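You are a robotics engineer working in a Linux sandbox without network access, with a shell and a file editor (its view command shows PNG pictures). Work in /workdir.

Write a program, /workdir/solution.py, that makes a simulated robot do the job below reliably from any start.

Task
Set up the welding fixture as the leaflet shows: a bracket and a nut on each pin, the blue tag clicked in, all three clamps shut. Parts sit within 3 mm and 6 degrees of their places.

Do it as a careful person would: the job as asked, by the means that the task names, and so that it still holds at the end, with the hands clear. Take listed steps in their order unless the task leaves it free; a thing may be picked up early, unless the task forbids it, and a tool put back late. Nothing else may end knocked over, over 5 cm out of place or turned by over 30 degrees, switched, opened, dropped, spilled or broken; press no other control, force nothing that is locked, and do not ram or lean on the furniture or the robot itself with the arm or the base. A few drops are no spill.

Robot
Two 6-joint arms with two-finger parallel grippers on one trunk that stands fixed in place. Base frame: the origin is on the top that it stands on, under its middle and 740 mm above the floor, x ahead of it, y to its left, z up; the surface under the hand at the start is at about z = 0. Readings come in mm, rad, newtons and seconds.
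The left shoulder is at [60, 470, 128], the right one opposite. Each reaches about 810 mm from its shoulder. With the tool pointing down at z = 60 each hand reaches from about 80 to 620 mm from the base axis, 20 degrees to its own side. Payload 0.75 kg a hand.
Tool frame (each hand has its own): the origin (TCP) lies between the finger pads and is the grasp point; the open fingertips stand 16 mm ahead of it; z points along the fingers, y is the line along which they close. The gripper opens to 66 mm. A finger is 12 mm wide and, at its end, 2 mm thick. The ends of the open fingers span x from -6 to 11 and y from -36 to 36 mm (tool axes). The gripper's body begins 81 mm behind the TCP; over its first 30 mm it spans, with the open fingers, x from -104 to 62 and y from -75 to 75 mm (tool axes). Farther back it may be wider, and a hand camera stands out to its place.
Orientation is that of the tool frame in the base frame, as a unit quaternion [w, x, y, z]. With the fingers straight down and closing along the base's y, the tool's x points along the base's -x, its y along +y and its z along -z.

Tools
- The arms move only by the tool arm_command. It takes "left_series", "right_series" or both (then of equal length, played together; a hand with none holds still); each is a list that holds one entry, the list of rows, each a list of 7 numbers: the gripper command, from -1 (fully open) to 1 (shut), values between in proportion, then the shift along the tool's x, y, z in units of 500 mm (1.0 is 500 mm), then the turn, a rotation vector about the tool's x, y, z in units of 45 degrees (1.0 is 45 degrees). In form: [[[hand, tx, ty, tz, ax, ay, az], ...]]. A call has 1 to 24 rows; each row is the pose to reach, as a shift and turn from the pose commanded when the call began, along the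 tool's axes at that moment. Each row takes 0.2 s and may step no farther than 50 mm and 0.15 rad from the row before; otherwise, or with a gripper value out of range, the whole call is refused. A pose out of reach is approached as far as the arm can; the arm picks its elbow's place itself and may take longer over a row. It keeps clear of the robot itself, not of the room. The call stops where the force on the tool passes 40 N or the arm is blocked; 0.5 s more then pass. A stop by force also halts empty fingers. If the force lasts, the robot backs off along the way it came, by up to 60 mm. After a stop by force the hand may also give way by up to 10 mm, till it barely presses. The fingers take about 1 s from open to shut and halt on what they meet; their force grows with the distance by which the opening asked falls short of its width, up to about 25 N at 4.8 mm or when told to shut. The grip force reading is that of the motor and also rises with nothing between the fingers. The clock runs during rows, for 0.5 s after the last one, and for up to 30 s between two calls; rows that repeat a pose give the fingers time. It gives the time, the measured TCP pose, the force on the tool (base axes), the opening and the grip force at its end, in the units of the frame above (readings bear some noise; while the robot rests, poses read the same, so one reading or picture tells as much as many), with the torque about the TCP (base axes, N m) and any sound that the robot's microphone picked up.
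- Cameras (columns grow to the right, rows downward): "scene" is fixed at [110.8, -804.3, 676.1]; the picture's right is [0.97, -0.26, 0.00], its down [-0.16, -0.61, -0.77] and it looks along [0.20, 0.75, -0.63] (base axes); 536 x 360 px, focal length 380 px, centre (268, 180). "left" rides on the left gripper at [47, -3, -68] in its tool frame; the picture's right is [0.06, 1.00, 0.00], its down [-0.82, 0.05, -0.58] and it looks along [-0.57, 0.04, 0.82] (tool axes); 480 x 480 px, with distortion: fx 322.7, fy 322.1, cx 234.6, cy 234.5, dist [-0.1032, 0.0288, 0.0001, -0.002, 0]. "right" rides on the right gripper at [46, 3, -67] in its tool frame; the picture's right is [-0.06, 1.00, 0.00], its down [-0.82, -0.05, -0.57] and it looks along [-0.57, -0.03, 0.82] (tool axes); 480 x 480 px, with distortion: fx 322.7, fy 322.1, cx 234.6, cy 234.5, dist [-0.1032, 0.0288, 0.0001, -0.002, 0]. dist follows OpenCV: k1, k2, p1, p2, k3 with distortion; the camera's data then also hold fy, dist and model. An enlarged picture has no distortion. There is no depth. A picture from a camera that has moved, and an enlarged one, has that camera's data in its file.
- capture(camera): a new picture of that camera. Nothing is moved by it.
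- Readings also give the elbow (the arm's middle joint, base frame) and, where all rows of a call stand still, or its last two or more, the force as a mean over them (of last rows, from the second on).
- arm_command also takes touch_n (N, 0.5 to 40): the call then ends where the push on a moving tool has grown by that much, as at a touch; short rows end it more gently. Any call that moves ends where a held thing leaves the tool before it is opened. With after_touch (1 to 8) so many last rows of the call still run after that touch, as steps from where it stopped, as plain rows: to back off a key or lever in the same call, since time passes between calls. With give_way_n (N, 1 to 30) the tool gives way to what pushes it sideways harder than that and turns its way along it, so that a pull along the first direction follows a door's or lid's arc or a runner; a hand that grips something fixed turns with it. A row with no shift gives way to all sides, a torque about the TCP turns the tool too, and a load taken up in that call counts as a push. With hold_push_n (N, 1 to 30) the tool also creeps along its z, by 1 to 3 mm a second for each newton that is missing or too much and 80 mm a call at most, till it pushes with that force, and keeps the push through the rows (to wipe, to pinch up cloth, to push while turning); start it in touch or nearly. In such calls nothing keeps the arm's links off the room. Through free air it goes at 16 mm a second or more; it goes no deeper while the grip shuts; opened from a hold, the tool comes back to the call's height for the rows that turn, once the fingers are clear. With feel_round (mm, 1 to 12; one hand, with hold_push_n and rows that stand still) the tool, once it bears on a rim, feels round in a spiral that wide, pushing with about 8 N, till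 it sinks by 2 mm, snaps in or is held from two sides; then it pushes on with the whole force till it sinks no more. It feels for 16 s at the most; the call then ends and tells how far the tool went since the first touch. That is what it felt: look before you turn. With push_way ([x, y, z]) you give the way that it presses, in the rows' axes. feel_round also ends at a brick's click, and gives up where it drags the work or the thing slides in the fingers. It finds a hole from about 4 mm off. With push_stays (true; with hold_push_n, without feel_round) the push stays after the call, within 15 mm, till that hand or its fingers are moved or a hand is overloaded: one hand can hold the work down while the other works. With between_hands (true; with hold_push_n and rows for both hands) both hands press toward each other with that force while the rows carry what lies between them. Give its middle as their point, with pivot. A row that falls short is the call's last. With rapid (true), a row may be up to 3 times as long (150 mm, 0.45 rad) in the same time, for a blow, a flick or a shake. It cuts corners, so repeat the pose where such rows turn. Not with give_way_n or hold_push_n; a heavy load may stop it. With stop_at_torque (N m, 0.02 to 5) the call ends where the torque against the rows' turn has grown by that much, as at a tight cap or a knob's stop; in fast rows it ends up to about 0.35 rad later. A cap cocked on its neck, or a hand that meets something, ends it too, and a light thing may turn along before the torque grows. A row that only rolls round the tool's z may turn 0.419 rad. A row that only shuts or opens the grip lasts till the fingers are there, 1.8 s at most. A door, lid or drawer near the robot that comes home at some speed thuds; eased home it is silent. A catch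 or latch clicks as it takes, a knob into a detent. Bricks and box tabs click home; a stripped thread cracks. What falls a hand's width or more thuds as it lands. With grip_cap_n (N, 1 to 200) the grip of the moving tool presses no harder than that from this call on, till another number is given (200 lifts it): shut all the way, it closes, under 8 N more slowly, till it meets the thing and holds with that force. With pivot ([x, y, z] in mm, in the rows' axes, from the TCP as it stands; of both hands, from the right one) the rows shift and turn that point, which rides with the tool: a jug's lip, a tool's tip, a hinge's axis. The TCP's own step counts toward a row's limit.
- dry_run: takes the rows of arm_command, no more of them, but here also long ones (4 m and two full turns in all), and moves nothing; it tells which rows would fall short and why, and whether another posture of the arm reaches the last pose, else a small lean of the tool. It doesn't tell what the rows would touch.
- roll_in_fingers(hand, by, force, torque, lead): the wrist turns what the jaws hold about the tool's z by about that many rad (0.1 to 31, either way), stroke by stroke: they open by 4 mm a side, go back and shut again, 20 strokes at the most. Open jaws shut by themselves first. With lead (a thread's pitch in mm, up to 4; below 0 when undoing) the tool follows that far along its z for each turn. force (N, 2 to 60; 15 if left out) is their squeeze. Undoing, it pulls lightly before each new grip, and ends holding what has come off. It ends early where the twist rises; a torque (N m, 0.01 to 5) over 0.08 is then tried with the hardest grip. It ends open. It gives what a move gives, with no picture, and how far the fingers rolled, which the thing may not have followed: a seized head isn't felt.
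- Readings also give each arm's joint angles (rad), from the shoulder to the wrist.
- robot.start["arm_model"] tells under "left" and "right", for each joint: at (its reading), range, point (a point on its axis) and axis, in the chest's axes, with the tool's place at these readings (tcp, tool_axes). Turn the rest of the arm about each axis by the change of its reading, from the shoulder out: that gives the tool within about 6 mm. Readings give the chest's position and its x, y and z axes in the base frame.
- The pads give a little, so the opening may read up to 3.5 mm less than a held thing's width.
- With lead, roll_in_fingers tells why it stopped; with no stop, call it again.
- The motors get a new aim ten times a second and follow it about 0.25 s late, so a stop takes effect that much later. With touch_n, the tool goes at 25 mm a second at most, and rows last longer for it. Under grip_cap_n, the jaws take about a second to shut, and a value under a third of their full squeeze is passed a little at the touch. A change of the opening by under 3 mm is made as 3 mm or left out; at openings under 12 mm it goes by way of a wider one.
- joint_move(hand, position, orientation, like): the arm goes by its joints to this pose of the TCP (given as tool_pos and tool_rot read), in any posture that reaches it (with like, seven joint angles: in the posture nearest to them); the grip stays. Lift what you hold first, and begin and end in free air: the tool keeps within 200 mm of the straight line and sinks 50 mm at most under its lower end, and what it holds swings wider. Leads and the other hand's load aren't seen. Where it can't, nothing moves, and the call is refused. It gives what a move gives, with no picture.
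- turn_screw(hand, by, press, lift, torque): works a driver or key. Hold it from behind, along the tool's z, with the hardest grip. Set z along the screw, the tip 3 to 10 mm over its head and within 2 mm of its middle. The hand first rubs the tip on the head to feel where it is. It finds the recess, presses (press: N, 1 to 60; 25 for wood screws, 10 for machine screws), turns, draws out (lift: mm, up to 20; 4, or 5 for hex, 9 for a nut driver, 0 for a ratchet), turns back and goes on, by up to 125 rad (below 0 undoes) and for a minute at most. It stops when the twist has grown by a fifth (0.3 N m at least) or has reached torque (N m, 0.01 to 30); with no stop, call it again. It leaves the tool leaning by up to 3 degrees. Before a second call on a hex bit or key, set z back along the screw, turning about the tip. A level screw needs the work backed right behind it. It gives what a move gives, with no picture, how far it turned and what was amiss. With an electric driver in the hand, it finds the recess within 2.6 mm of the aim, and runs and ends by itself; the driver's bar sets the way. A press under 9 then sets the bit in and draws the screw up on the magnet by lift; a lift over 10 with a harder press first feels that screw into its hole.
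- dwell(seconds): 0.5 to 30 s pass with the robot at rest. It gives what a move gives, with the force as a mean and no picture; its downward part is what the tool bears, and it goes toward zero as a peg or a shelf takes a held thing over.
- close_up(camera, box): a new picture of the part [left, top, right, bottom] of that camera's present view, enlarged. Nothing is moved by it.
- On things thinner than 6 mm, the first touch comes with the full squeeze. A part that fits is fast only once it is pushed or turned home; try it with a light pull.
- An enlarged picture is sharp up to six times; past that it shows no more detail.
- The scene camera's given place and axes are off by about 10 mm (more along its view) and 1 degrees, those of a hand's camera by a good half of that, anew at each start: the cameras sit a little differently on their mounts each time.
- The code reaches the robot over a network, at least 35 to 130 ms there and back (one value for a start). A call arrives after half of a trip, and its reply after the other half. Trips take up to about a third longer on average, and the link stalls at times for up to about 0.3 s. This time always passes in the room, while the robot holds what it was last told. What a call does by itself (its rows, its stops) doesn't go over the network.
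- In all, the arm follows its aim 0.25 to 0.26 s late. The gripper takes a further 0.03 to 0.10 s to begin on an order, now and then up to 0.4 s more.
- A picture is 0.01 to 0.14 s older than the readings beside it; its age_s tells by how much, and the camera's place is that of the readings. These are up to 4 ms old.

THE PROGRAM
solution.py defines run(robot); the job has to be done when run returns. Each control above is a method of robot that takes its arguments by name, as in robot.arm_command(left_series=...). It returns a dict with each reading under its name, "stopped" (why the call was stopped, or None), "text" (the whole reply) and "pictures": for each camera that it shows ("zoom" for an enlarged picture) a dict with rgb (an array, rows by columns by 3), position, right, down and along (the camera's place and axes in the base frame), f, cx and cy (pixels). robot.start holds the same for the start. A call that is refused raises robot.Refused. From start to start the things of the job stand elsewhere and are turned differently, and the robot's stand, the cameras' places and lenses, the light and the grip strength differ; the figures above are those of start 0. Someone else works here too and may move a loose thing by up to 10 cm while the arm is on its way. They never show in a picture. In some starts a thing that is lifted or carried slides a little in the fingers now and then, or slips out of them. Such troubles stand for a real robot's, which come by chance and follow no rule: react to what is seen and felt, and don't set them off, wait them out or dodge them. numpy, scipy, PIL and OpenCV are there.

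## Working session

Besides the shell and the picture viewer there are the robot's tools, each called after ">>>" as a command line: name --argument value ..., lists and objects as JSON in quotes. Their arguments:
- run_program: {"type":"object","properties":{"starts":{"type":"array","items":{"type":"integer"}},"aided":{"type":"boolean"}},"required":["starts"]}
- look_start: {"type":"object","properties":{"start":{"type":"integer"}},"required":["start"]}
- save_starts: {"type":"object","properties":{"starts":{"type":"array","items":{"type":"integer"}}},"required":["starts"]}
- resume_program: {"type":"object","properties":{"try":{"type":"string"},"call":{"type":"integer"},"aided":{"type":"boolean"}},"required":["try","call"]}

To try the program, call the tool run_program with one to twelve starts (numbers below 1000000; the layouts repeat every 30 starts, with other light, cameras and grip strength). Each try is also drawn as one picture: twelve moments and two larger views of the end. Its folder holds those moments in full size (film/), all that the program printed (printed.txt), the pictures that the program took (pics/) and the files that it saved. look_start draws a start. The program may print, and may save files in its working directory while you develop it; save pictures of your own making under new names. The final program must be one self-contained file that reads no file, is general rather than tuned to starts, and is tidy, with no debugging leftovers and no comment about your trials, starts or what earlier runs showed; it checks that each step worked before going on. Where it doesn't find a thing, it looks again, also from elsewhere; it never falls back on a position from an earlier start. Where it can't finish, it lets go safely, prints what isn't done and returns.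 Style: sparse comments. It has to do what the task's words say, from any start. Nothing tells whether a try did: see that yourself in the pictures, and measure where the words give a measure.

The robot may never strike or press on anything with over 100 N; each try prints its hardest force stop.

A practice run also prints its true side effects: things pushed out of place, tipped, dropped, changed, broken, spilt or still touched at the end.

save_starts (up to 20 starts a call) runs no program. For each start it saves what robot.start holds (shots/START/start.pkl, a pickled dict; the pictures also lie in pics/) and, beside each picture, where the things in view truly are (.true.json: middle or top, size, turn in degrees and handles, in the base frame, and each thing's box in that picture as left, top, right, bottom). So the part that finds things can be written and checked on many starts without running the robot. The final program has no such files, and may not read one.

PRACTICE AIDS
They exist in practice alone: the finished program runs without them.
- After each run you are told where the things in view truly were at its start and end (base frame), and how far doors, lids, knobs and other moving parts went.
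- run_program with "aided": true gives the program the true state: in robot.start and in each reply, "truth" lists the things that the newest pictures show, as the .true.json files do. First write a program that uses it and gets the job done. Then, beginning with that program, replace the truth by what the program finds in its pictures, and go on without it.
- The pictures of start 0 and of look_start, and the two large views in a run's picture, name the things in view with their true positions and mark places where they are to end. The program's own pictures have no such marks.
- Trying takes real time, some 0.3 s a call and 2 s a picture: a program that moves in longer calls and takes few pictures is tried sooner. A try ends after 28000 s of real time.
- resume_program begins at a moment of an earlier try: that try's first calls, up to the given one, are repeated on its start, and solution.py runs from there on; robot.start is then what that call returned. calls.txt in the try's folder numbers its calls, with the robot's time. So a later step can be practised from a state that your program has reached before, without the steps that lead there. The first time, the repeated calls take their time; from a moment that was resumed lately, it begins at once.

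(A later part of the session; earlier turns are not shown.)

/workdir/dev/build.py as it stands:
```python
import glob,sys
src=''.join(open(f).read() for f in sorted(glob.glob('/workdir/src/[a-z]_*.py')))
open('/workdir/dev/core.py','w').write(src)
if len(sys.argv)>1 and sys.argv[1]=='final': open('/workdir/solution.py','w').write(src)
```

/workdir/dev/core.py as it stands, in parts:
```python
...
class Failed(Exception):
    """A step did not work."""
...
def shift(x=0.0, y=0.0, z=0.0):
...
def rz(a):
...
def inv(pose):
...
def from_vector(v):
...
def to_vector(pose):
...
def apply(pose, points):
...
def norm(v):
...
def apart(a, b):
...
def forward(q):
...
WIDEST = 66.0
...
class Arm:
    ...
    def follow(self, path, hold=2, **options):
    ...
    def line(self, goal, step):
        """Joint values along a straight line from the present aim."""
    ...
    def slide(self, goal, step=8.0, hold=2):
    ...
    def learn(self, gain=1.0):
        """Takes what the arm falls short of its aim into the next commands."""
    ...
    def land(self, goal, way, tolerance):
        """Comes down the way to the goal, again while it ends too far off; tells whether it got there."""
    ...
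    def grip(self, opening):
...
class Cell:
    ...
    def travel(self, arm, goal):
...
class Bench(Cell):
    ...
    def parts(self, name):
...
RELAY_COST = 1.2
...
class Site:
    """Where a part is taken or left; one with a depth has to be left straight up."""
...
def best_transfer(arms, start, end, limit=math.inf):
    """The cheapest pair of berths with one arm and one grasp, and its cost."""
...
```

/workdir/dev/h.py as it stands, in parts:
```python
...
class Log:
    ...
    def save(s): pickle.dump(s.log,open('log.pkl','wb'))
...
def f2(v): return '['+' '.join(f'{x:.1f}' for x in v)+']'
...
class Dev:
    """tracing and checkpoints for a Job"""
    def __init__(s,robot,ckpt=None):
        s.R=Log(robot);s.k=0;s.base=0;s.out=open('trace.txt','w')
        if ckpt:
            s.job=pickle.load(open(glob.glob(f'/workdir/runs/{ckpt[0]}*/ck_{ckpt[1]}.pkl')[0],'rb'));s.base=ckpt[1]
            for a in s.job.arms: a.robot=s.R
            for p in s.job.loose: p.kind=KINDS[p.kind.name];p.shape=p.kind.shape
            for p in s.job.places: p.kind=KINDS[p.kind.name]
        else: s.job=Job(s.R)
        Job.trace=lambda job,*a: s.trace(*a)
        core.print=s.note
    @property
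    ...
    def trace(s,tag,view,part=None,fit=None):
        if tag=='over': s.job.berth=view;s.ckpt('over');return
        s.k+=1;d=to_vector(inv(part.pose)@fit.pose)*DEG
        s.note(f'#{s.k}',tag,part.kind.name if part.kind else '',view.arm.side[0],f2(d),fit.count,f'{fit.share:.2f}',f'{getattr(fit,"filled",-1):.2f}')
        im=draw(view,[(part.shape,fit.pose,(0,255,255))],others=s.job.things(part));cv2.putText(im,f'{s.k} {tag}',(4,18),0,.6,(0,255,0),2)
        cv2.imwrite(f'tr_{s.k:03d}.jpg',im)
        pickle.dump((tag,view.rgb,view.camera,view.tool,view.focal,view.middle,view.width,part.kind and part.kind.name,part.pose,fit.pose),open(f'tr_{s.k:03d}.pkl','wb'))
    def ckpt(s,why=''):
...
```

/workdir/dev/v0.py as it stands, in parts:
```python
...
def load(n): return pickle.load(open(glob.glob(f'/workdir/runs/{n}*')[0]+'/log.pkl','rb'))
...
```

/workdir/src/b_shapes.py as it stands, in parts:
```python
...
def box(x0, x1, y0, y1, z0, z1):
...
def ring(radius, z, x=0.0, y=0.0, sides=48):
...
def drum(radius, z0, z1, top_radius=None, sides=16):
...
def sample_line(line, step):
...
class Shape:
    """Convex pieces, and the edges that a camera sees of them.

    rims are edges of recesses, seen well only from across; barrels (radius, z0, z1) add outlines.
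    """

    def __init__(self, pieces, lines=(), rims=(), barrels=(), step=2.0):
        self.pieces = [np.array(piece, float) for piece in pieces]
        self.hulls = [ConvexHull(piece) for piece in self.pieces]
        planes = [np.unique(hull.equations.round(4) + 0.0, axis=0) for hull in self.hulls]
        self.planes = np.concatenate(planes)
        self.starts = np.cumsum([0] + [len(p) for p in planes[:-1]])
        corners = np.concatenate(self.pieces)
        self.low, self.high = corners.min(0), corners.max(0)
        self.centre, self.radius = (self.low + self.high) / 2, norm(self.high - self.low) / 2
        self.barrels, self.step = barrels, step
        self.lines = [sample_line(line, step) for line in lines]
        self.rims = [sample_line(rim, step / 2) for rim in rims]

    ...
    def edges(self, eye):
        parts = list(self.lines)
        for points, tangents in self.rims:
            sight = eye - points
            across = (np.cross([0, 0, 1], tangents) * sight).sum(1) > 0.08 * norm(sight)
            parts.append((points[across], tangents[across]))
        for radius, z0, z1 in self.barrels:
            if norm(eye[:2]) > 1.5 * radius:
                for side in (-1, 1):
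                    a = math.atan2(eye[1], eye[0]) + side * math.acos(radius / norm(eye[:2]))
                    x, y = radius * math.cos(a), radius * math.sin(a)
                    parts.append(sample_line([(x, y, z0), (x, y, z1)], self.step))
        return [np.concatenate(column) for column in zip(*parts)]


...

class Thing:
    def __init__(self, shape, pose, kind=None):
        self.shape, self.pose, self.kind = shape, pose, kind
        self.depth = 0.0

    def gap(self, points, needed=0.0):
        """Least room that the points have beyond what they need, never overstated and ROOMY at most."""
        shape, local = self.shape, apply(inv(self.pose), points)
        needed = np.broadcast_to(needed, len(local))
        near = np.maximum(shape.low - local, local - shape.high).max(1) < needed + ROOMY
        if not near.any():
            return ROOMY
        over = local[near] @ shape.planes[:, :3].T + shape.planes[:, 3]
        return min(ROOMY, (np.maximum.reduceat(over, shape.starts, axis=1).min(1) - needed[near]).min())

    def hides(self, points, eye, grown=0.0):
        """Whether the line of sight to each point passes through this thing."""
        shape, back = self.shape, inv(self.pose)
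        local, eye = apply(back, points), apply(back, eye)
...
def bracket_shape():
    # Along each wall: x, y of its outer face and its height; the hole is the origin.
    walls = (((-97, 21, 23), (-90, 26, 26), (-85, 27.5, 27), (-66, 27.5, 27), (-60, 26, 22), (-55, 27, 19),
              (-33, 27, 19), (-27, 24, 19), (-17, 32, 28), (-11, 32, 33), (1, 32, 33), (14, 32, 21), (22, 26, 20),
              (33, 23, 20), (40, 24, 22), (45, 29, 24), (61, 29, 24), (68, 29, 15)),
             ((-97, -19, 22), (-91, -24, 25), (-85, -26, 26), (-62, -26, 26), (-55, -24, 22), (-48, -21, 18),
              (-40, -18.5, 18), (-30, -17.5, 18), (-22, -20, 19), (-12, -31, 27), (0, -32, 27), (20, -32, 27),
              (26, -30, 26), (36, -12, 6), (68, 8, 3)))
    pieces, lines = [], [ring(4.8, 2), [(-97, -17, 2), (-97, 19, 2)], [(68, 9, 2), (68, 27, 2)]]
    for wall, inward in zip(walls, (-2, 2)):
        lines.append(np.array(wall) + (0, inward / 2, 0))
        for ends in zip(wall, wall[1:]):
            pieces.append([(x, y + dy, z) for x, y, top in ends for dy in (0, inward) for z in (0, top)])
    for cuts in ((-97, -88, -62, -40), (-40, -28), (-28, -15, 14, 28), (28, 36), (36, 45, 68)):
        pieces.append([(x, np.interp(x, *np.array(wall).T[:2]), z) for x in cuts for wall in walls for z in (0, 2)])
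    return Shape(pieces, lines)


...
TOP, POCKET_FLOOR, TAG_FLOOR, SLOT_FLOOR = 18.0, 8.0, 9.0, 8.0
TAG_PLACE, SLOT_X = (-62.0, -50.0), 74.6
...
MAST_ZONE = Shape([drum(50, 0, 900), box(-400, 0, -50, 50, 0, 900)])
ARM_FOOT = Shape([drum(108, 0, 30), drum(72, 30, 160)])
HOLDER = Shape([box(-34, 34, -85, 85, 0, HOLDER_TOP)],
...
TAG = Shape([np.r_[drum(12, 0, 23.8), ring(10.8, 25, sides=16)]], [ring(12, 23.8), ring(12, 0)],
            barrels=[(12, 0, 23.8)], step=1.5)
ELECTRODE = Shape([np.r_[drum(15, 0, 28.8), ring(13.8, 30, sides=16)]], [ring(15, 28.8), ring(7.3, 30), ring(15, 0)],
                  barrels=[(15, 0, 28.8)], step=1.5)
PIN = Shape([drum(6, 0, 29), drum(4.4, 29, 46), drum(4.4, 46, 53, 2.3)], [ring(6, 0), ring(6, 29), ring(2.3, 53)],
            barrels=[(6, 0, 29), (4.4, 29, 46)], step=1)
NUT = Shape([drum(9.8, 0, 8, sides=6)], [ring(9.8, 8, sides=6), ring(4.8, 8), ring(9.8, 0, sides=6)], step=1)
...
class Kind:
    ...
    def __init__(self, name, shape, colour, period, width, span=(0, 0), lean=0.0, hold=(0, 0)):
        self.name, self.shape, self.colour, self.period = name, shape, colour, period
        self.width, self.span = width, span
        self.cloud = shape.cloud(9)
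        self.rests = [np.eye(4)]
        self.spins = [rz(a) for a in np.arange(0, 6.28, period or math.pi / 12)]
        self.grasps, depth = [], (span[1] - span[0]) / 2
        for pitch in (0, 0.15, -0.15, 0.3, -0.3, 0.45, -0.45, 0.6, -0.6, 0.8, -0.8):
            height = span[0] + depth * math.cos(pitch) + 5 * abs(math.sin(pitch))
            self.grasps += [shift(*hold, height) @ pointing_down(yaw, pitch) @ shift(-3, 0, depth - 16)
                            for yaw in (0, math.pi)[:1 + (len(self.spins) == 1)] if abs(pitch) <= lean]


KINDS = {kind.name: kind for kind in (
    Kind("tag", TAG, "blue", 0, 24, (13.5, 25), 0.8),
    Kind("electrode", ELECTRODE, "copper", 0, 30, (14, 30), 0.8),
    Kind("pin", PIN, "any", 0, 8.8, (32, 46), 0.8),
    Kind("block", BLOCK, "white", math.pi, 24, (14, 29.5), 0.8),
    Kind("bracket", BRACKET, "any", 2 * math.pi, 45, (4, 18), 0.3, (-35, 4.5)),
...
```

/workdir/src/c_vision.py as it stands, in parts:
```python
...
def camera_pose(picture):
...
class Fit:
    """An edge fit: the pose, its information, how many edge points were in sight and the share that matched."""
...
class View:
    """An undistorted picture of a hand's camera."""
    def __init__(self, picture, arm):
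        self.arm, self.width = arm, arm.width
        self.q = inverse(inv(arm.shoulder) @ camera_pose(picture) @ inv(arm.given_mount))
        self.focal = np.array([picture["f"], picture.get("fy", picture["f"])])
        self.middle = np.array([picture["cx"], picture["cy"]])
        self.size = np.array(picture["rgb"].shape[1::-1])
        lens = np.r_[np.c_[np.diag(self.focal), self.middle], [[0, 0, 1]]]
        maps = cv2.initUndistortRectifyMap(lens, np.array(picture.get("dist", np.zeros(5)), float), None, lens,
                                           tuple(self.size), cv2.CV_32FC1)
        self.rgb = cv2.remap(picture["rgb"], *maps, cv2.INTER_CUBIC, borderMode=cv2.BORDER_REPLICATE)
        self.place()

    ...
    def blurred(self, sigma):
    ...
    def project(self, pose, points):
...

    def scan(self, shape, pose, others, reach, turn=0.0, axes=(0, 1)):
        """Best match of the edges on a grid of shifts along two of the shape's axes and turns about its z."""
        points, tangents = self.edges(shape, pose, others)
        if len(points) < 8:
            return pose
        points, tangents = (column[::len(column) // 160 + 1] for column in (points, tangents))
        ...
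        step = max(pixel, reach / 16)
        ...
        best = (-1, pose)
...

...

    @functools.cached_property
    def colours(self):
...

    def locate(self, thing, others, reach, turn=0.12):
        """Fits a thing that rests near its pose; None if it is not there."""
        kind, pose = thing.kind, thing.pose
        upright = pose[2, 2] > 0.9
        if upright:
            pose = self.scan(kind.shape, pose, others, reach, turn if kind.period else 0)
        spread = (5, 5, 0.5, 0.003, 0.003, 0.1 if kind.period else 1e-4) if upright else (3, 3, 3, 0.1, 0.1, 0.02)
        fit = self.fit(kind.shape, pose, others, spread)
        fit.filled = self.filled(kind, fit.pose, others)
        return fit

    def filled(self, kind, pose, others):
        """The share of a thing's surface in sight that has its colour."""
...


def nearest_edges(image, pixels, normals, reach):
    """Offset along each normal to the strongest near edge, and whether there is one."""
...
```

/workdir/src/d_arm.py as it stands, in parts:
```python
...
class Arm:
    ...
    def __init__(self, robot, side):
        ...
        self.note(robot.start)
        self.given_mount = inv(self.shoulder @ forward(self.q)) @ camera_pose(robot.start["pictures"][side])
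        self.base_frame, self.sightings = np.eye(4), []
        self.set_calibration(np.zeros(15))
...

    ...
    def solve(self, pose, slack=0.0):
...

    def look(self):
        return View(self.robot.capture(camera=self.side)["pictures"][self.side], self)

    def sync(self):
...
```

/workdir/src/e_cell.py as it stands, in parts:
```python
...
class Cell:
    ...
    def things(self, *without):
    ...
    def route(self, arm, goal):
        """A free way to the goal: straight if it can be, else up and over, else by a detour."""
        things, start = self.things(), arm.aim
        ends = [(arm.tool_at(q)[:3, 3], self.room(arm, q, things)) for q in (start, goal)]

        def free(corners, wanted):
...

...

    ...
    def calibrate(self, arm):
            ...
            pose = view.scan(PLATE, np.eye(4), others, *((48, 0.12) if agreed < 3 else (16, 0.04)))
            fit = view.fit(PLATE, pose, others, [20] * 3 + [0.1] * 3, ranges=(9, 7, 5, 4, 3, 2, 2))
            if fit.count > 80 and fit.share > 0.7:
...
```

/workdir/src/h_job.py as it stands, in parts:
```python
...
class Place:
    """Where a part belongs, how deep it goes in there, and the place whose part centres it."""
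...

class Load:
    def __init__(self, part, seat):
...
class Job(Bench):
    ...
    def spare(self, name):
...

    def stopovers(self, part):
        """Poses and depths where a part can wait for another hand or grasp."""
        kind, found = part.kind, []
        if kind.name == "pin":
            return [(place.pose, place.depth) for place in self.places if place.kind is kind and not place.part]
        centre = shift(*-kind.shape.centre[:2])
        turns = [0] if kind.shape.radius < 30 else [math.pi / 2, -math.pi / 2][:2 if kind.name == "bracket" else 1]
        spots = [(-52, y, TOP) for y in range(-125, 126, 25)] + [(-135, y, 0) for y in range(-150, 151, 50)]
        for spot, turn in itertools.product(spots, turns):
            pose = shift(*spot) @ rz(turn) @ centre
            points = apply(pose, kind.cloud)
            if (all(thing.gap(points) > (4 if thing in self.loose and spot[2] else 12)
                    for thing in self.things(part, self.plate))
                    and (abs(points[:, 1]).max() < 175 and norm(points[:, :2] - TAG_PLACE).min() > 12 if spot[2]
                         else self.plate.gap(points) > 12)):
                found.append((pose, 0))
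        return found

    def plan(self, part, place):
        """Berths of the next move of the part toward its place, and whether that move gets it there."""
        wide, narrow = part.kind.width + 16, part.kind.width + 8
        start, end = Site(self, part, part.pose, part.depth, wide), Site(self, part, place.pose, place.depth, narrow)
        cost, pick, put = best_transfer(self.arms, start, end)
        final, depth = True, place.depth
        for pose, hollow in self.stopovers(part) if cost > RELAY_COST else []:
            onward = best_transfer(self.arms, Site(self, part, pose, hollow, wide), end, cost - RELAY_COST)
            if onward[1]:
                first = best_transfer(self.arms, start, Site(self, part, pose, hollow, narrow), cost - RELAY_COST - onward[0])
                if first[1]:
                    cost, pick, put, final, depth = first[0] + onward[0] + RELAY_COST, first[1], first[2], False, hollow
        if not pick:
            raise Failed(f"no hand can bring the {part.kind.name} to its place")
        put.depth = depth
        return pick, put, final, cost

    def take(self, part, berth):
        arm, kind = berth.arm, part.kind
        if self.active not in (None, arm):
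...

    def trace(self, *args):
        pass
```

```bash
cd /workdir/src; python3 - <<'E'
import re
def sub(f,a,b,n=1):
    s=open(f).read(); assert s.count(a)>=1,(f,a); open(f,'w').write(s.replace(a,b) if n==0 else s.replace(a,b,n))
# shapes: cones
sub('b_shapes.py','''    rims are edges of recesses, seen well only from across; barrels (radius, z0, z1) add outlines.''',
'''    rims are edges of recesses, seen well only from across; barrels (r0, z0, r1, z1) add outlines.''')
sub('b_shapes.py','''        for radius, z0, z1 in self.barrels:
            if norm(eye[:2]) > 1.5 * radius:
                for side in (-1, 1):
                    a = math.atan2(eye[1], eye[0]) + side * math.acos(radius / norm(eye[:2]))
                    x, y = radius * math.cos(a), radius * math.sin(a)
                    parts.append(sample_line([(x, y, z0), (x, y, z1)], self.step))
''','''        for r0, z0, r1, z1 in self.barrels:
            grazing = (r0 + (r1 - r0) * (eye[2] - z0) / (z1 - z0)) / norm(eye[:2])
            for side in (-1, 1) if abs(grazing) < 0.7 else ():
                turn = rz(math.atan2(eye[1], eye[0]) + side * math.acos(grazing))
                parts.append(sample_line(apply(turn, [(r0, 0, z0), (r1, 0, z1)]), self.step))
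''')
sub('b_shapes.py','barrels=[(12, 0, 23.8)]','barrels=[(12, 0, 12, 23.8)]')
sub('b_shapes.py','barrels=[(15, 0, 28.8)]','barrels=[(15, 0, 15, 28.8)]')
sub('b_shapes.py','''PIN = Shape([drum(6, 0, 29), drum(4.4, 29, 46), drum(4.4, 46, 53, 2.3)], [ring(6, 0), ring(6, 29), ring(2.3, 53)],
            barrels=[(6, 0, 29), (4.4, 29, 46)], step=1)''','''PIN = Shape([drum(6, 0, 29), drum(4.4, 29, 47), drum(4.4, 47, 53, 2)], [ring(6, 0.7), ring(6, 29), ring(2, 53)],
            barrels=[(6, 1, 6, 29), (4.4, 29, 4.4, 47), (4.4, 47, 2, 53)], step=1)''')
# vision
sub('c_vision.py','''        self.arm, self.width = arm, arm.width
''','''        self.arm = arm
        self.width = max(arm.width, arm.load.part.kind.width + 2 if arm.load else 0)
''')
s=open('c_vision.py').read()
a=s.index('    def scan(self');b=s.index('    @functools.cached_property')
s=s[:a]+'''    def scale(self, shape, pose):
        """Pixels per mm at the thing."""
        return self.focal[0] / norm(apply(pose, shape.centre) - self.eye)

    def scan(self, shape, pose, others, reach, turn=0.0, axis=2):
        """Best match of the edges on a grid of turns about one of the shape's axes and shifts across it."""
        points, tangents = self.edges(shape, pose, others)
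        if len(points) < 8:
            return pose
        points, tangents = (column[::len(column) // 160 + 1] for column in (points, tangents))
        scale = self.scale(shape, pose)
        step = max(1 / scale, reach / 16, 0.3)
        image = self.blurred(step * scale)
        gradient = [cv2.Sobel(image, -1, dx, 1 - dx) * step * scale / 8 for dx in (1, 0)]
        steps = np.arange(-round(reach / step), round(reach / step) + 1) * step
        shifts = np.array(list(itertools.product(steps, steps))) @ np.delete(np.eye(3), axis, 0)
        turns = min(12, math.ceil(turn * shape.radius / step / 2))
        best = (-1, pose)
        for angle in np.linspace(-turn, turn, 2 * turns + 1) if turns else [0]:
            turned = pose @ shift(*shape.centre) @ (rx, ry, rz)[axis](angle) @ shift(*-shape.centre)
            normals = self.normals(turned, points, tangents)[1].astype(np.float32)
            pixels = self.project(turned, points + shifts[:, None]).astype(np.float32)
            across = norm(sum(cv2.remap(g, pixels, None, cv2.INTER_LINEAR) * normals[:, i, None]
                              for i, g in enumerate(gradient)))
            scores = (across / (across + 8)).mean(1) * (1 - 0.1 * (norm(shifts) / reach) ** 2)
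            scores *= 1 - 0.1 * (angle / (turn or 1)) ** 2
            if scores.max() > best[0]:
                best = (scores.max(), turned @ shift(*shifts[scores.argmax()]))
        return best[1]

    def fit(self, shape, pose, others, spread, reach=2.0, start=None, about=(0, 0, 0)):
        """Draws the shape's edges onto the picture's; spread tells how far it may shift and turn about a point."""
        prior, lever = pose, np.eye(6)
        lever[:3, 3:] = np.cross(about, np.eye(3))
        stiffness = lever.T @ np.diag(1 / np.array(spread, float) ** 2) @ lever
        image, scale = self.blurred(0.7), self.scale(shape, pose)
        tolerance = max(0.8, shape.slack * scale)
        pose = pose if start is None else start
        for span in np.geomspace(max(4, reach * scale), 2 * tolerance, 6):
            points, tangents = self.edges(shape, pose, others)
            if len(points) < 8:
                return Fit(pose)
            pixels, normals = self.normals(pose, points, tangents)
            offsets, found = nearest_edges(image, pixels, normals, span)
            targets = pixels + normals * offsets[:, None]
            doubt = tolerance ** 2 * max(1, len(points) / 30)
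            for _ in range(3):
                relative = inv(self.camera) @ pose
                local = apply(relative, points)
                misses = ((self.project(pose, points) - targets) * normals).sum(1)
                pull = normals * self.focal / local[:, 2:]
                pull = np.c_[pull, -(pull * local[:, :2]).sum(1) / local[:, 2]] @ relative[:3, :3]
                slopes = np.c_[pull, np.cross(points, pull)]
                weights = found / (1 + (3 * misses / span) ** 2)
                information = slopes.T @ (slopes * weights[:, None])
                error = slopes.T @ (weights * misses) + doubt * stiffness @ to_vector(inv(prior) @ pose)
                pose = pose @ from_vector(-np.linalg.solve(information + doubt * stiffness, error))
        return Fit(pose, information, len(points), float((found & (abs(misses) < tolerance)).mean()))

'''+s[b:]
a=s.index('    def locate(self');b=s.index('    def filled(self')
s=s[:a]+'''    def locate(self, thing, others, reach, turn=0.12):
        """Fits a thing that rests near its pose."""
        kind, pose = thing.kind, thing.pose
        upright = pose[2, 2] > 0.9
        if upright:
            pose = self.scan(kind.shape, pose, others, reach, turn if kind.period else 0)
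        spread = (5, 5, 0.4, 0.003, 0.003, 0.1 if kind.period else 1e-4) if upright else (3, 3, 3, 0.1, 0.1, 0.02)
        return self.fit(kind.shape, pose, others, spread)

'''+s[b:]
open('c_vision.py','w').write(s)
sub('b_shapes.py','def __init__(self, pieces, lines=(), rims=(), barrels=(), step=2.0):','def __init__(self, pieces, lines=(), rims=(), barrels=(), step=2.0, slack=0.25):')
sub('b_shapes.py','self.barrels, self.step = barrels, step','self.barrels, self.step, self.slack = barrels, step, slack')
sub('b_shapes.py','''for wall in walls for z in (0, 2)])
    return Shape(pieces, lines)''','''for wall in walls for z in (0, 2)])
    return Shape(pieces, lines, slack=0.7)''')
sub('e_cell.py','[20] * 3 + [0.1] * 3, ranges=(9, 7, 5, 4, 3, 2, 2))','[40] * 3 + [0.2] * 3, reach=8)')
# arm: zoomed look
sub('d_arm.py','''    def look(self):
        return View(self.robot.capture(camera=self.side)["pictures"][self.side], self)
''','''    def look(self, points=None, margin=0.0):
        """A picture, enlarged to the points and a margin round them if they are given."""
        if points is not None:
            local = apply(inv(self.tool @ self.mount), points)
            depth, lens = np.maximum(local[:, 2:], 20), self.lens
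            flat = np.clip(np.r_[(local[:, :2] - margin) / depth, (local[:, :2] + margin) / depth], -0.9, 0.9)
            flat *= 1 + lens["dist"][0] * (flat ** 2).sum(1, keepdims=True)
            size = len(lens["rgb"])
            pixels = np.clip(flat * lens["f"] + (lens["cx"], lens["cy"]), 0, size)
            side = max(size // 5, int(np.ptp(pixels, axis=0).max()))
            if side < 0.8 * size:
                left, top = np.clip((pixels.min(0) + pixels.max(0) - side) / 2, 0, size - side).astype(int).tolist()
                reply = self.robot.close_up(camera=self.side, box=[left, top, left + side, top + side])
                return View(reply["pictures"]["zoom"], self)
        return View(self.robot.capture(camera=self.side)["pictures"][self.side], self)
''')
sub('d_arm.py','''        self.given_mount = inv(self.shoulder @ forward(self.q)) @ camera_pose(robot.start["pictures"][side])
''','''        self.lens = robot.start["pictures"][side]
        self.given_mount = inv(self.shoulder @ forward(self.q)) @ camera_pose(self.lens)
''')
sub('b_shapes.py','''class Thing:
    def __init__(self, shape, pose, kind=None):
        self.shape, self.pose, self.kind = shape, pose, kind
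        self.depth = 0.0
''','''class Thing:
    """A shape at a pose; depth is how far it has to rise to come free."""

    def __init__(self, shape, pose, kind=None):
        self.shape, self.pose, self.kind = shape, pose, kind
        self.depth = 0.0

    @property
    def corners(self):
        return apply(self.pose, np.concatenate(self.shape.pieces))
''')
sub('b_shapes.py','''ARM_FOOT =''','''CLUTTER = Shape([box(-900, 900, -900, 900, 0, 36)])
ARM_FOOT =''')
sub('e_cell.py','things, start = self.things(), arm.aim','things, start = self.things() + [Thing(CLUTTER, np.eye(4))], arm.aim')
E
python3 - <<'E'
import pickle
s=pickle.load(open('/workdir/shots/6/start.pkl','rb'))
print({k:{a:(b if a!='rgb' else 0) for a,b in v.items()} for k,v in s['pictures'].items()}['left'])
E
```

```text
{'position': array([301.9,  63.5, 309.6]), 'right': array([-0.0598,  0.9981,  0.0136]), 'down': array([0.8217, 0.0415, 0.5684]), 'along': array([ 0.5668,  0.0452, -0.8226]), 'f': 322.7, 'cx': 234.6, 'cy': 234.5, 'fy': 322.1, 'dist': array([-1.032e-01,  2.880e-02,  1.000e-04, -2.000e-03,  0.000e+00]), 'model': 'radial', 'age_s': 0.041, 'rgb': 0}
```

```bash
cd /workdir; grep -E "over|peck|down|press" runs/018_start6/trace.txt | grep -v ckpt | head -48
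```

```text
96   over [-0.0 0.0 14.4]
97   peck [0.0 0.0] [1.0 -0.2 -5.9] [0.9 3.3 3.5]
98   down [0.7 0.1 -0.0] [1.5 6.1 14.8]
106   press 4 [-1.5 1.5 0.7] [0.5 6.5 14.7] []
107   press 7 [-1.1 0.5 -0.1] [0.8 4.1 17.6] ['heard: snap']
119   over [0.5 0.3 13.6]
120   peck [0.0 0.0] [0.0 -0.1 -6.2] [-3.0 -10.3 0.6]
121   down [0.1 1.0 -0.3] [1.7 6.1 11.3]
137   over [-2.3 -0.2 14.0]
138   peck [0.0 0.0] [-1.3 1.4 -0.1] [2.3 6.1 12.5]
140   peck [-0.3 0.0] [0.4 -0.7 -5.7] [0.7 2.8 2.2]
141   down [0.3 -0.4 -0.3] [2.5 8.1 10.9]
155   over [-0.5 0.1 14.5]
156   peck [0.0 0.0] [0.1 -0.2 -6.8] [1.0 3.0 2.3]
157   down [0.3 0.3 0.1] [0.4 0.7 15.2]
172   over [-0.8 0.5 32.8]
173   peck [0.0 0.0] [-0.4 3.2 -3.0] [3.3 11.0 12.4]
175   peck [-0.0 0.4] [-0.6 0.2 -2.8] [-0.5 -0.5 7.7]
177   peck [0.6 0.2] [1.5 0.5 -3.1] [0.5 4.0 8.7]
179   peck [0.3 0.6] [1.6 2.8 -3.5] [2.3 5.2 10.2]
181   peck [0.3 0.6] [0.2 -0.5 -3.2] [-0.0 -0.8 7.7]
183   peck [0.4 0.8] [0.5 0.4 -3.5] [1.6 5.9 9.7]
185   peck [-0.1 1.0] [0.2 0.5 -3.3] [2.3 5.8 9.7]
187   peck [-0.9 -1.1] [-1.8 -1.1 -3.1] [1.6 4.4 10.2]
189   peck [-0.9 -1.1] [-2.3 -1.3 -3.3] [2.2 6.7 10.3]
191   peck [-0.9 -1.1] [0.3 -0.3 -3.4] [1.8 6.1 10.9]
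193   peck [-0.9 -1.1] [-0.2 -0.3 -3.3] [3.0 9.3 11.9]
195   peck [-0.1 1.0] [0.1 0.6 -3.6] [3.2 9.0 11.6]
197   peck [-0.9 -1.1] [-0.8 0.0 -3.4] [3.2 10.8 12.2]
199   peck [-0.9 -1.1] [-1.8 -3.2 -2.8] [-1.3 -5.4 5.8]
201   peck [-0.9 -1.1] [-0.4 -0.9 -3.1] [2.6 8.6 12.0]
203   peck [1.1 -0.6] [0.0 -3.1 -3.3] [-2.9 -9.1 5.5]
205   peck [1.1 -0.6] [2.3 2.5 -3.8] [3.0 12.9 13.0]
207   peck [1.1 -0.6] [3.7 -1.3 -3.3] [2.0 6.0 9.2]
209   peck [1.1 -0.6] [0.7 0.2 -3.3] [0.9 -0.4 7.0]
211   peck [1.0 -1.0] [0.3 -2.3 -3.1] [1.2 4.4 9.9]
212   down [2.5 5.6 25.8] [1.9 6.5 19.1]
226   over [-0.1 -2.3 19.4]
227   peck [0.0 0.0] [0.5 -1.0 -15.4] [-0.2 -3.4 16.6]
```

```bash
cd /workdir/dev; python3 build.py; cat > ../solution.py <<'E'
import sys; sys.path.insert(0,'/workdir/dev')
from h import *
def run(robot):
    D=Dev(robot,('018',172));j=D.job;b=j.berth;arm=b.arm;load=arm.load
    rng=np.random.default_rng(1)
    for base in ((0,0),(-10,-110)):
      for i in range(6):
        xy=rng.uniform(-3,3,2)+base
        def part(z): return shift(*xy,z)@b.pose
        def tool(z): return part(z)@inv(load.seat)
        def err(z): return (arm.tool@load.seat-part(z))[:3,3]
        if i==0: arm.slide(tool(75))
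        m=(.006,.010)[i%2]
        q=arm.solve(tool(66),.1);d=q-arm.solve(tool(70),.1);back=q-np.where(d>0,1,-1)*np.maximum(abs(d),m)
        out=[]
        for a in range(3):
            arm.follow([back,back,(back+q)/2,q],hold=2);out.append(f2(err(66)));arm.learn()
        arm.slide(tool(62),step=2);out.append('-> '+f2(err(62)))
        arm.slide(tool(54),step=4);out.append('-> '+f2(err(54)))
        print(m,*out,(d*1000).round(0))
E
```

```text
(no output)
```

>>> resume_program --try "018_start6" --call 172

```text
start 6: the program ran to its end; ended at 479 s after 62 calls; force stops 0; side effects: fix pin2 is still touched; fix pin2 does not stay where it was left; picture: runs/020_start6/film.png
truly, at the start (base frame, mm): copper electrode middle [417.0, -314.0, 15.0], turned -112.0 degrees; white rest block middle [517.0, -199.0, 21.0], turned -20.0 degrees; bracket blank middle [185.0, 345.0, 17.0], turned 12.0 degrees; weld nut middle [193.0, -165.0, 24.0], turned -98.0 degrees; copper electrode middle [277.0, -473.0, 15.0], turned -159.0 degrees; black locating pin middle [248.0, -209.0, 31.0], turned -98.0 degrees; white rest block middle [47.0, -173.0, 21.0], turned -82.0 degrees; bracket blank middle [388.0, 481.0, 17.0], turned -135.0 degrees; weld nut middle [253.0, -173.0, 24.0], turned -98.0 degrees; copper electrode middle [324.0, -351.0, 15.0], turned 28.0 degrees; black locating pin middle [307.0, -217.0, 31.0], turned -98.0 degrees; white rest block middle [405.0, -220.0, 21.0], turned 117.0 degrees; bracket blank middle [444.0, 205.0, 17.0], turned 84.0 degrees; weld nut middle [312.0, -182.0, 24.0], turned -98.0 degrees; blue data tag middle [407.0, -150.0, 13.0], turned 83.0 degrees; middle red clamp middle [404.0, 50.0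, 79.0], turned to 90.0 degrees (shut 0.0, open 90.0)
truly, at the end (base frame, mm): black locating pin middle [187.0, -201.0, 31.0], turned -98.0 degrees; white rest block middle [517.0, -199.0, 21.0], turned -20.0 degrees; bracket blank middle [185.0, 345.0, 17.0], turned 12.0 degrees; weld nut middle [192.0, -165.0, 24.0], turned -98.0 degrees; copper electrode middle [245.0, 151.0, 23.0], turned 156.0 degrees; white rest block middle [47.0, -173.0, 21.0], turned -82.0 degrees; bracket blank middle [388.0, 481.0, 17.0], turned -135.0 degrees; copper electrode middle [245.0, 50.0, 23.0], turned 74.0 degrees; black locating pin middle [234.0, 41.0, 91.0], turned -105.0 degrees; white rest block middle [405.0, -220.0, 21.0], turned 117.0 degrees; bracket blank middle [444.0, 205.0, 17.0], turned 84.0 degrees; weld nut middle [311.0, -182.0, 24.0], turned -98.0 degrees; blue data tag middle [183.0, 0.0, 21.0], turned 82.0 degrees; middle red clamp middle [404.0, 50.0, 79.0], turned to 90.0 degrees (shut 0.0, open 90.0); right red clamp middle [404.0, -50.0, 79.0], turned to 90.0 degrees (shut 0.0, open 90.0); left red clamp middle [404.0, 150.0, 79.0], turned to 90.0 degrees (shut 0.0, open 90.0)
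truly, parts that move: middle red clamp turns from 0 (shut) to 90 (open) degrees: 90 at the start, 90 to 90 on the way, 90 at the end; left red clamp turns from 0 (shut) to 90 (open) degrees: 90 at the start, 90 to 90 on the way, 90 at the end; right red clamp turns from 0 (shut) to 90 (open) degrees: 90 at the start, 90 to 90 on the way, 90 at the end
0.006 [-0.1 -0.4 3.8] [0.2 0.5 0.2] [-0.3 0.5 1.2] -> [0.7 -0.5 -1.4] -> [1.1 0.7 4.4] [  0.  -2.  17.   0. -15.  -0.]
0.01 [1.1 0.5 -2.3] [-0.1 -0.8 1.3] [-1.5 0.3 -0.3] -> [0.3 -0.4 0.7] -> [0.5 -0.0 1.3] [  0.  -2.  17.   0. -15.  -0.]
0.006 [0.8 -0.1 1.8] [0.3 0.0 -0.5] [-1.0 -0.7 -0.4] -> [1.0 0.5 0.0] -> [0.7 -0.1 0.7] [  0.  -1.  16.   0. -14.  -0.]
0.01 [0.6 0.3 -0.4] [-0.2 -0.8 -1.3] [0.1 1.3 0.4] -> [-0.0 0.6 2.3] -> [0.1 0.9 4.6] [  0.  -1.  16.   0. -15.  -0.]
0.006 [-0.2 0.4 1.8] [1.1 -0.5 -1.1] [0.0 -0.4 0.3] -> [0.2 0.6 3.4] -> [-0.1 -0.6 0.6] [  0.  -1.  15.   0. -14.  -0.]
0.01 [-0.6 -0.6 -0.1] [0.4 0.2 -0.1] [-0.0 0.4 -0.1] -> [0.0 -0.9 0.6] -> [0.3 -0.6 1.2] [  0.  -1.  16.   0. -15.  -0.]
0.006 [0.1 0.0 -1.6] [0.2 -0.3 0.2] [0.2 0.3 1.1] -> [0.3 -0.2 -0.4] -> [0.3 -0.8 -0.4] [  0.   4.   8.   0. -12.  -1.]
0.01 [-0.5 -1.2 -1.7] [0.4 0.8 0.5] [-0.8 1.0 0.5] -> [-0.4 0.1 -0.3] -> [-0.1 -0.4 -0.5] [  0.   4.   8.   0. -12.  -1.]
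0.006 [-0.4 -1.2 0.3] [1.6 0.5 -0.4] [-2.2 0.4 0.1] -> [0.1 -0.9 0.3] -> [0.3 -1.2 0.0] [  0.   4.   8.   0. -12.  -1.]
0.01 [0.0 -0.9 0.3] [-0.4 0.0 -0.7] [-0.1 -0.0 0.6] -> [0.3 -1.2 -1.3] -> [1.1 0.7 -0.2] [  0.   4.   8.   0. -12.  -1.]
0.006 [1.7 0.4 -0.6] [-0.2 0.6 0.3] [-0.7 -1.3 -1.4] -> [0.2 -1.6 -0.2] -> [1.1 0.7 1.8] [  0.   4.   8.   1. -12.  -1.]
0.01 [-0.1 1.4 1.2] [-0.8 -0.4 0.9] [1.4 0.2 -0.5] -> [1.3 -0.9 -1.0] -> [1.5 -1.3 0.0] [  0.   4.   8.   0. -12.  -1.]
```

```bash
cd /workdir/src; python3 - <<'E'
s=open('h_job.py').read()
a=s.index('    def take(self');b=s.index('    def trace(self')
s=s[:a]+'''    def sight(self, arm, part, reach):
        """Measures where a resting part is, from close by."""
        view, others = arm.look(part.corners, reach + 5), self.things(part)
        fit = view.locate(part, others, reach)
        self.trace("take", view, part, fit)
        if fit.share < 0.5 or view.filled(part.kind, fit.pose, others) < 0.55:
            raise Lost(part)
        part.pose = fit.pose

    def take(self, part, berth):
        arm, kind = berth.arm, part.kind
        arm.opening = min(kind.width + 16, WIDEST)
        part.pose = berth.pose
        self.travel(arm, arm.solve(berth.tool(berth.length)))
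        self.sight(arm, part, 5 if kind.name in ("pin", "nut") else 10)
        berth.pose = part.pose
        arm.learn(0.7)
        arm.slide(berth.tool(min(kind.shape.high[2] - kind.span[0] + 5, 25)))
        self.sight(arm, part, 3)
        berth.pose = part.pose
        arm.learn(0.7)
        if not arm.land(berth.tool(), berth.way, 1.3):
            raise Failed(f"the fingers did not get round the {kind.name}")
        off = to_vector(inv(arm.tool) @ berth.tool())
        arm.grip(0)
        print("  grip", kind.name, off * (1, 1, 1, 57, 57, 57), arm.width)
        if not kind.width - 4.5 < arm.width < kind.width + 2.5:
            raise Failed(f"the {kind.name} is not in the fingers")
        arm.load = Load(part, from_vector(off * (1, 0, 1, 0, 1, 0)) @ inv(berth.grasp))
        if berth.way[2] < 0.9:
            arm.slide(shift(z=3) @ berth.tool(), hold=0)
        arm.slide(berth.tool(berth.length), hold=1)

    def see_load(self, arm, guide=None):
        """Measures how the part sits in the fingers, and where the part is that it goes into."""
        load, others = arm.load, self.things()
        part, kind = load.part, load.part.kind
        part.pose = arm.tool @ load.seat
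        view = arm.look(np.r_[part.corners, guide.corners] if guide else part.corners, 6)
        for reach, turn in ((2, 0), (10, 0.4)):
            start = view.scan(kind.shape, part.pose, others, reach, turn, axis=1)
            spread = (reach, 0.4, reach, 0.01, 0.04 + turn, kind.play)
            fit = view.fit(kind.shape, part.pose, others, spread, start=start, about=apply(inv(load.seat), (3, 0, 9)))
            self.trace("load", view, part, fit)
            if fit.share > 0.55:
                break
        else:
            raise Failed(f"the {kind.name} is not seen in the fingers")
        part.pose, load.seat = fit.pose, inv(view.tool) @ fit.pose
        if guide:
            fit = view.fit(guide.shape, guide.pose, self.things(guide) + [part], (1.5, 1.5, 0.1, 1e-4, 1e-4, 1e-4), 2.5)
            self.trace("under", view, guide, fit)
            if fit.count > 25 and fit.share > 0.6:
                guide.pose = fit.pose

    def put(self, berth, depth, guide=None):
        arm, load = berth.arm, berth.arm.load
        part = load.part

        def tool(z, xy=(0, 0)):
            return shift(*xy, z) @ berth.pose @ inv(load.seat)

        def reached():
            return (arm.tool @ load.seat)[:3, 3] - berth.pose[:3, 3]

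        def press(z, xy):
            """Moves down to the height; tells whether the part has followed."""
            arm.slide(tool(z, xy), step=3.5)
            if reached()[2] > depth + 1.5:
                arm.slide(tool(z - min(4, reached()[2] - depth), xy), step=3.5)
            print("  press", z - depth, xy, reached() - (0, 0, depth), arm.force)
            return reached()[2] < (depth + z) / 2

        def enter(spread):
            """Taps round the opening, each time where it most likely is."""
            holes = self.chance.normal(size=(300, 2)) * spread
            odds, aim = np.ones(len(holes)), np.zeros(2)
            for attempt in range(5):
                if attempt:
                    arm.slide(tool(depth + 5, aim), hold=0)
                if press(depth - 5, aim) and (depth < 15 or press(depth - 12, reached()[:2])):
                    return True
                odds *= np.where(norm(holes - reached()[:2]) < 0.6, 0.2, 1)
                aim = holes[((norm(holes[:, None] - holes) < 0.9) @ odds).argmax()]
            return False

        self.travel(arm, arm.solve(tool(berth.length)))
        self.see_load(arm)
        arm.learn(0.7)
        for turn in range(4):
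            arm.slide(tool(depth + 6))
            if guide or turn:
                self.see_load(arm, guide)
            if guide:
                berth.pose = shift(*(guide.pose - berth.pose)[:2, 3]) @ berth.pose
            print("  over", reached())
            arm.learn(0.5)
            self.trace("over", berth)
            if not depth or enter(0.6 + 0.4 * turn):
                break
        else:
            raise Failed(f"the {part.kind.name} does not go in")
        aim = reached()[:2] * bool(depth)
        for push in (4, 8):
            arm.slide(tool(-push, aim), step=4)
            print("  down", reached(), arm.force)
            if reached()[2] < 1.5:
                break
        if reached()[2] > max(3, depth / 2):
            raise Failed(f"the {part.kind.name} does not go down")
        here, arm.load = arm.tool, None
        arm.grip(part.kind.width + 8)
        part.pose, part.depth = berth.pose, depth
        arm.slide(shift(*berth.way * berth.length) @ here)
        arm.grip(part.kind.width + 24)
        self.inspect(arm, part)

    def inspect(self, arm, part):
        view, others = arm.look(part.corners, 8), self.things(part)
        spread = (1.5, 1.5, 1.5, 0.02, 0.02, 0.06 if part.kind.period else 1e-4)
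        fit = view.fit(part.shape, part.pose, others, spread, 3, view.scan(part.shape, part.pose, others, 3))
        self.trace("check", view, part, fit)
        if fit.share < 0.5 or view.filled(part.kind, fit.pose, others) < 0.55:
            raise Lost(part)
        part.pose = shift(*(fit.pose - part.pose)[:2, 3]) @ part.pose

    def click_in(self, tag):
        """Presses on the tag's top with the shut fingertips until it snaps."""
        site = Site(self, tag, shift(z=tag.shape.high[2] - tag.kind.span[0]) @ tag.pose, 1, 0)
        berths = [site.berth(arm, grasp) for arm in self.arms for grasp in tag.kind.grasps[:7]]
        berth = min((berth for berth in berths if berth), key=lambda berth: berth.cost + 0.2 * (berth.arm is not self.active))
        arm = berth.arm
        self.travel(arm, arm.solve(berth.tool(berth.length)))
        arm.grip(0)
        arm.learn()
        arm.slide(berth.tool(6))
        arm.learn()
        arm.heard.clear()
        for push in range(4, 50, 3):
            stop = arm.follow(arm.line(berth.tool(-push), 3))
            print("  press", push, arm.tool[:3, 3] - berth.tool()[:3, 3], arm.force, arm.heard)
            if stop or arm.heard or arm.force[2] > 34:
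                break
        arm.slide(berth.tool(berth.length))
        return bool(arm.heard)

    def step(self):
        """Brings the next part to its place, by way of stopovers if need be."""
        kind = next(place.kind for place in self.places if not place.part)
        pairs = zip(sorted(self.spare(kind.name), key=lambda part: part.pose[1, 3]),
                    (place for place in self.places if place.kind is kind and not place.part))
        part, place = max(pairs, key=lambda pair: apart(pair[0].pose, pair[1].pose))
        for _ in range(3):
            pick, put, stop, cost = self.plan(part, place)
            print("move", kind.name, pick.arm.side, stop is place, round(cost, 2), round(math.degrees(math.acos(-pick.grasp[2, 2]))))
            self.take(part, pick)
            self.put(put, stop.depth, stop.on.part if stop.on and kind.name != "bracket" else None)
            if stop is place:
                if kind.name == "tag":
                    self.click_in(part)
                place.part = part
                return

'''+s[b:]
a=s.index('    def stopovers(self');b=s.index('    def sight(self')
s=s[:a]+'''    def stopovers(self, part):
        """Places where a part can wait for another hand or grasp."""
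        kind, found = part.kind, []
        if kind.name == "pin":
            return [place for place in self.places if place.kind is kind and not place.part]
        centre = shift(*-kind.shape.centre[:2])
        turns = [0] if kind.shape.radius < 30 else [math.pi / 2, -math.pi / 2][:2 if kind.name == "bracket" else 1]
        spots = [(-52, y, TOP) for y in range(-125, 126, 25)] + [(-135, y, 0) for y in range(-150, 151, 50)]
        for spot, turn in itertools.product(spots, turns):
            pose = shift(*spot) @ rz(turn) @ centre
            points = apply(pose, kind.cloud)
            if (all(thing.gap(points) > (4 if thing in self.loose and spot[2] else 12)
                    for thing in self.things(part, self.plate))
                    and (abs(points[:, 1]).max() < 175 and norm(points[:, :2] - TAG_PLACE).min() > 12 if spot[2]
                         else self.plate.gap(points) > 12)):
                found.append(Place(kind.name, pose, 0))
        return found

    def plan(self, part, place):
        """Berths of the part's next move toward its place, and the place where that move ends."""
        def site(at, spare):
            return Site(self, part, at.pose, at.depth, part.kind.width + spare)

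        start, end = site(part, 16), site(place, 8)
        cost, pick, put = best_transfer(self.arms, start, end)
        stop = place
        for other in self.stopovers(part) if cost > RELAY_COST else []:
            onward = best_transfer(self.arms, site(other, 16), end, cost - RELAY_COST)
            if onward[1]:
                first = best_transfer(self.arms, start, site(other, 8), cost - RELAY_COST - onward[0])
                if first[1]:
                    cost, pick, put, stop = first[0] + onward[0] + RELAY_COST, first[1], first[2], other
        if not pick:
            raise Failed(f"no hand can bring the {part.kind.name} to its place")
        return pick, put, stop, cost

'''+s[b:]
s=s.replace('''class Load:''','''class Lost(Failed):
    def __init__(self, part):
        super().__init__(f"the {part.kind.name} is not where it was")
        self.part = part


class Load:''')
open('h_job.py','w').write(s)
s=open('b_shapes.py').read()
s=s.replace('''        self.width, self.span = width, span
''','''        self.width, self.span = width, span
        self.play = 0.06 if name == "bracket" else 0.01 if period else 1e-4
''')
open('b_shapes.py','w').write(s)
s=open('../dev/h.py').read()
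s=s.replace('''f'{getattr(fit,"filled",-1):.2f}')''','''f'{view.filled(part.kind,fit.pose,s.job.things(part)):.2f}',f'x{view.focal[0]/322:.1f}')''')
s=s.replace('''            for a in s.job.arms: a.robot=s.R
''','''            for a in s.job.arms:
                a.robot=s.R
                if not hasattr(a,'lens'): a.lens=pickle.load(open('/workdir/shots/6/start.pkl','rb'))['pictures'][a.side]
                if a.load: a.load.part.kind=KINDS[a.load.part.kind.name]
            for t in s.job.fixed: t.shape.slack=.25
''')
open('../dev/h.py','w').write(s)
E
cd ../dev; python3 build.py; cat > ../solution.py <<'E'
import sys; sys.path.insert(0,'/workdir/dev')
from h import *
def run(robot):
    D=Dev(robot,('018',161));j=D.job
    try:
        while any(not p.part for p in j.places): j.step(); D.ckpt('step')
    finally: D.R.save()
E
```

```text
(no output)
```

>>> resume_program --try "018_start6" --call 161

```text
start 6: the program crashed; ended at 532 s after 104 calls; force stops 0; side effects: none; picture: runs/021_start6/film.png
truly, at the start (base frame, mm): copper electrode middle [417.0, -314.0, 15.0], turned -112.0 degrees; white rest block middle [517.0, -199.0, 21.0], turned -20.0 degrees; bracket blank middle [185.0, 345.0, 17.0], turned 12.0 degrees; weld nut middle [193.0, -165.0, 24.0], turned -98.0 degrees; copper electrode middle [277.0, -473.0, 15.0], turned -159.0 degrees; black locating pin middle [248.0, -209.0, 31.0], turned -98.0 degrees; white rest block middle [47.0, -173.0, 21.0], turned -82.0 degrees; bracket blank middle [388.0, 481.0, 17.0], turned -135.0 degrees; weld nut middle [253.0, -173.0, 24.0], turned -98.0 degrees; copper electrode middle [324.0, -351.0, 15.0], turned 28.0 degrees; black locating pin middle [307.0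, -217.0, 31.0], turned -98.0 degrees; white rest block middle [405.0, -220.0, 21.0], turned 117.0 degrees; bracket blank middle [444.0, 205.0, 17.0], turned 84.0 degrees; weld nut middle [312.0, -182.0, 24.0], turned -98.0 degrees; blue data tag middle [407.0, -150.0, 13.0], turned 83.0 degrees; middle red clamp middle [404.0, 50.0, 79.0], turned to 90.0 degrees (shut 0.0, open 90.0)
truly, at the end (base frame, mm): copper electrode middle [245.0, -50.0, 23.0], turned -66.0 degrees; black locating pin middle [245.0, 150.0, 35.0], turned -135.0 degrees; white rest block middle [517.0, -199.0, 21.0], turned -20.0 degrees; bracket blank middle [185.0, 345.0, 17.0], turned 12.0 degrees; weld nut middle [192.0, -168.0, 24.0], turned -98.0 degrees; copper electrode middle [244.0, 150.0, 23.0], turned 153.0 degrees; white rest block middle [320.0, 149.0, 29.0], turned 90.0 degrees; bracket blank middle [388.0, 481.0, 17.0], turned -135.0 degrees; weld nut middle [251.0, -176.0, 24.0], turned -98.0 degrees; copper electrode middle [244.0, 50.0, 23.0], turned 74.0 degrees; white rest block middle [405.0, -220.0, 21.0], turned 117.0 degrees; bracket blank middle [444.0, 205.0, 17.0], turned 84.0 degrees; weld nut middle [310.0, -184.0, 24.0], turned -97.0 degrees; blue data tag middle [183.0, 0.0, 21.0], turned 82.0 degrees; left red clamp middle [404.0, 150.0, 79.0], turned to 90.0 degrees (shut 0.0, open 90.0); middle red clamp middle [404.0, 50.0, 79.0], turned to 90.0 degrees (shut 0.0, open 90.0)
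truly, parts that move: middle red clamp turns from 0 (shut) to 90 (open) degrees: 90 at the start, 90 to 90 on the way, 90 at the end; right red clamp turns from 0 (shut) to 90 (open) degrees: 90 at the start, 90 to 90 on the way, 90 at the end; left red clamp turns from 0 (shut) to 90 (open) degrees: 90 at the start, 90 to 90 on the way, 90 at the end
Traceback (most recent call last):
  File "solution.py", line 6, in run
    while any(not p.part for p in j.places): j.step(); D.ckpt('step')
                                             ~~~~~~^^
  File "/workdir/dev/core.py", line 1450, in step
    pick, put, stop, cost = self.plan(part, place)
                            ~~~~~~~~~^^^^^^^^^^^^^
  File "/workdir/dev/core.py", line 1294, in plan
    raise Failed(f"no hand can bring the {part.kind.name} to its place")
core.Failed: no hand can bring the block to its place
```

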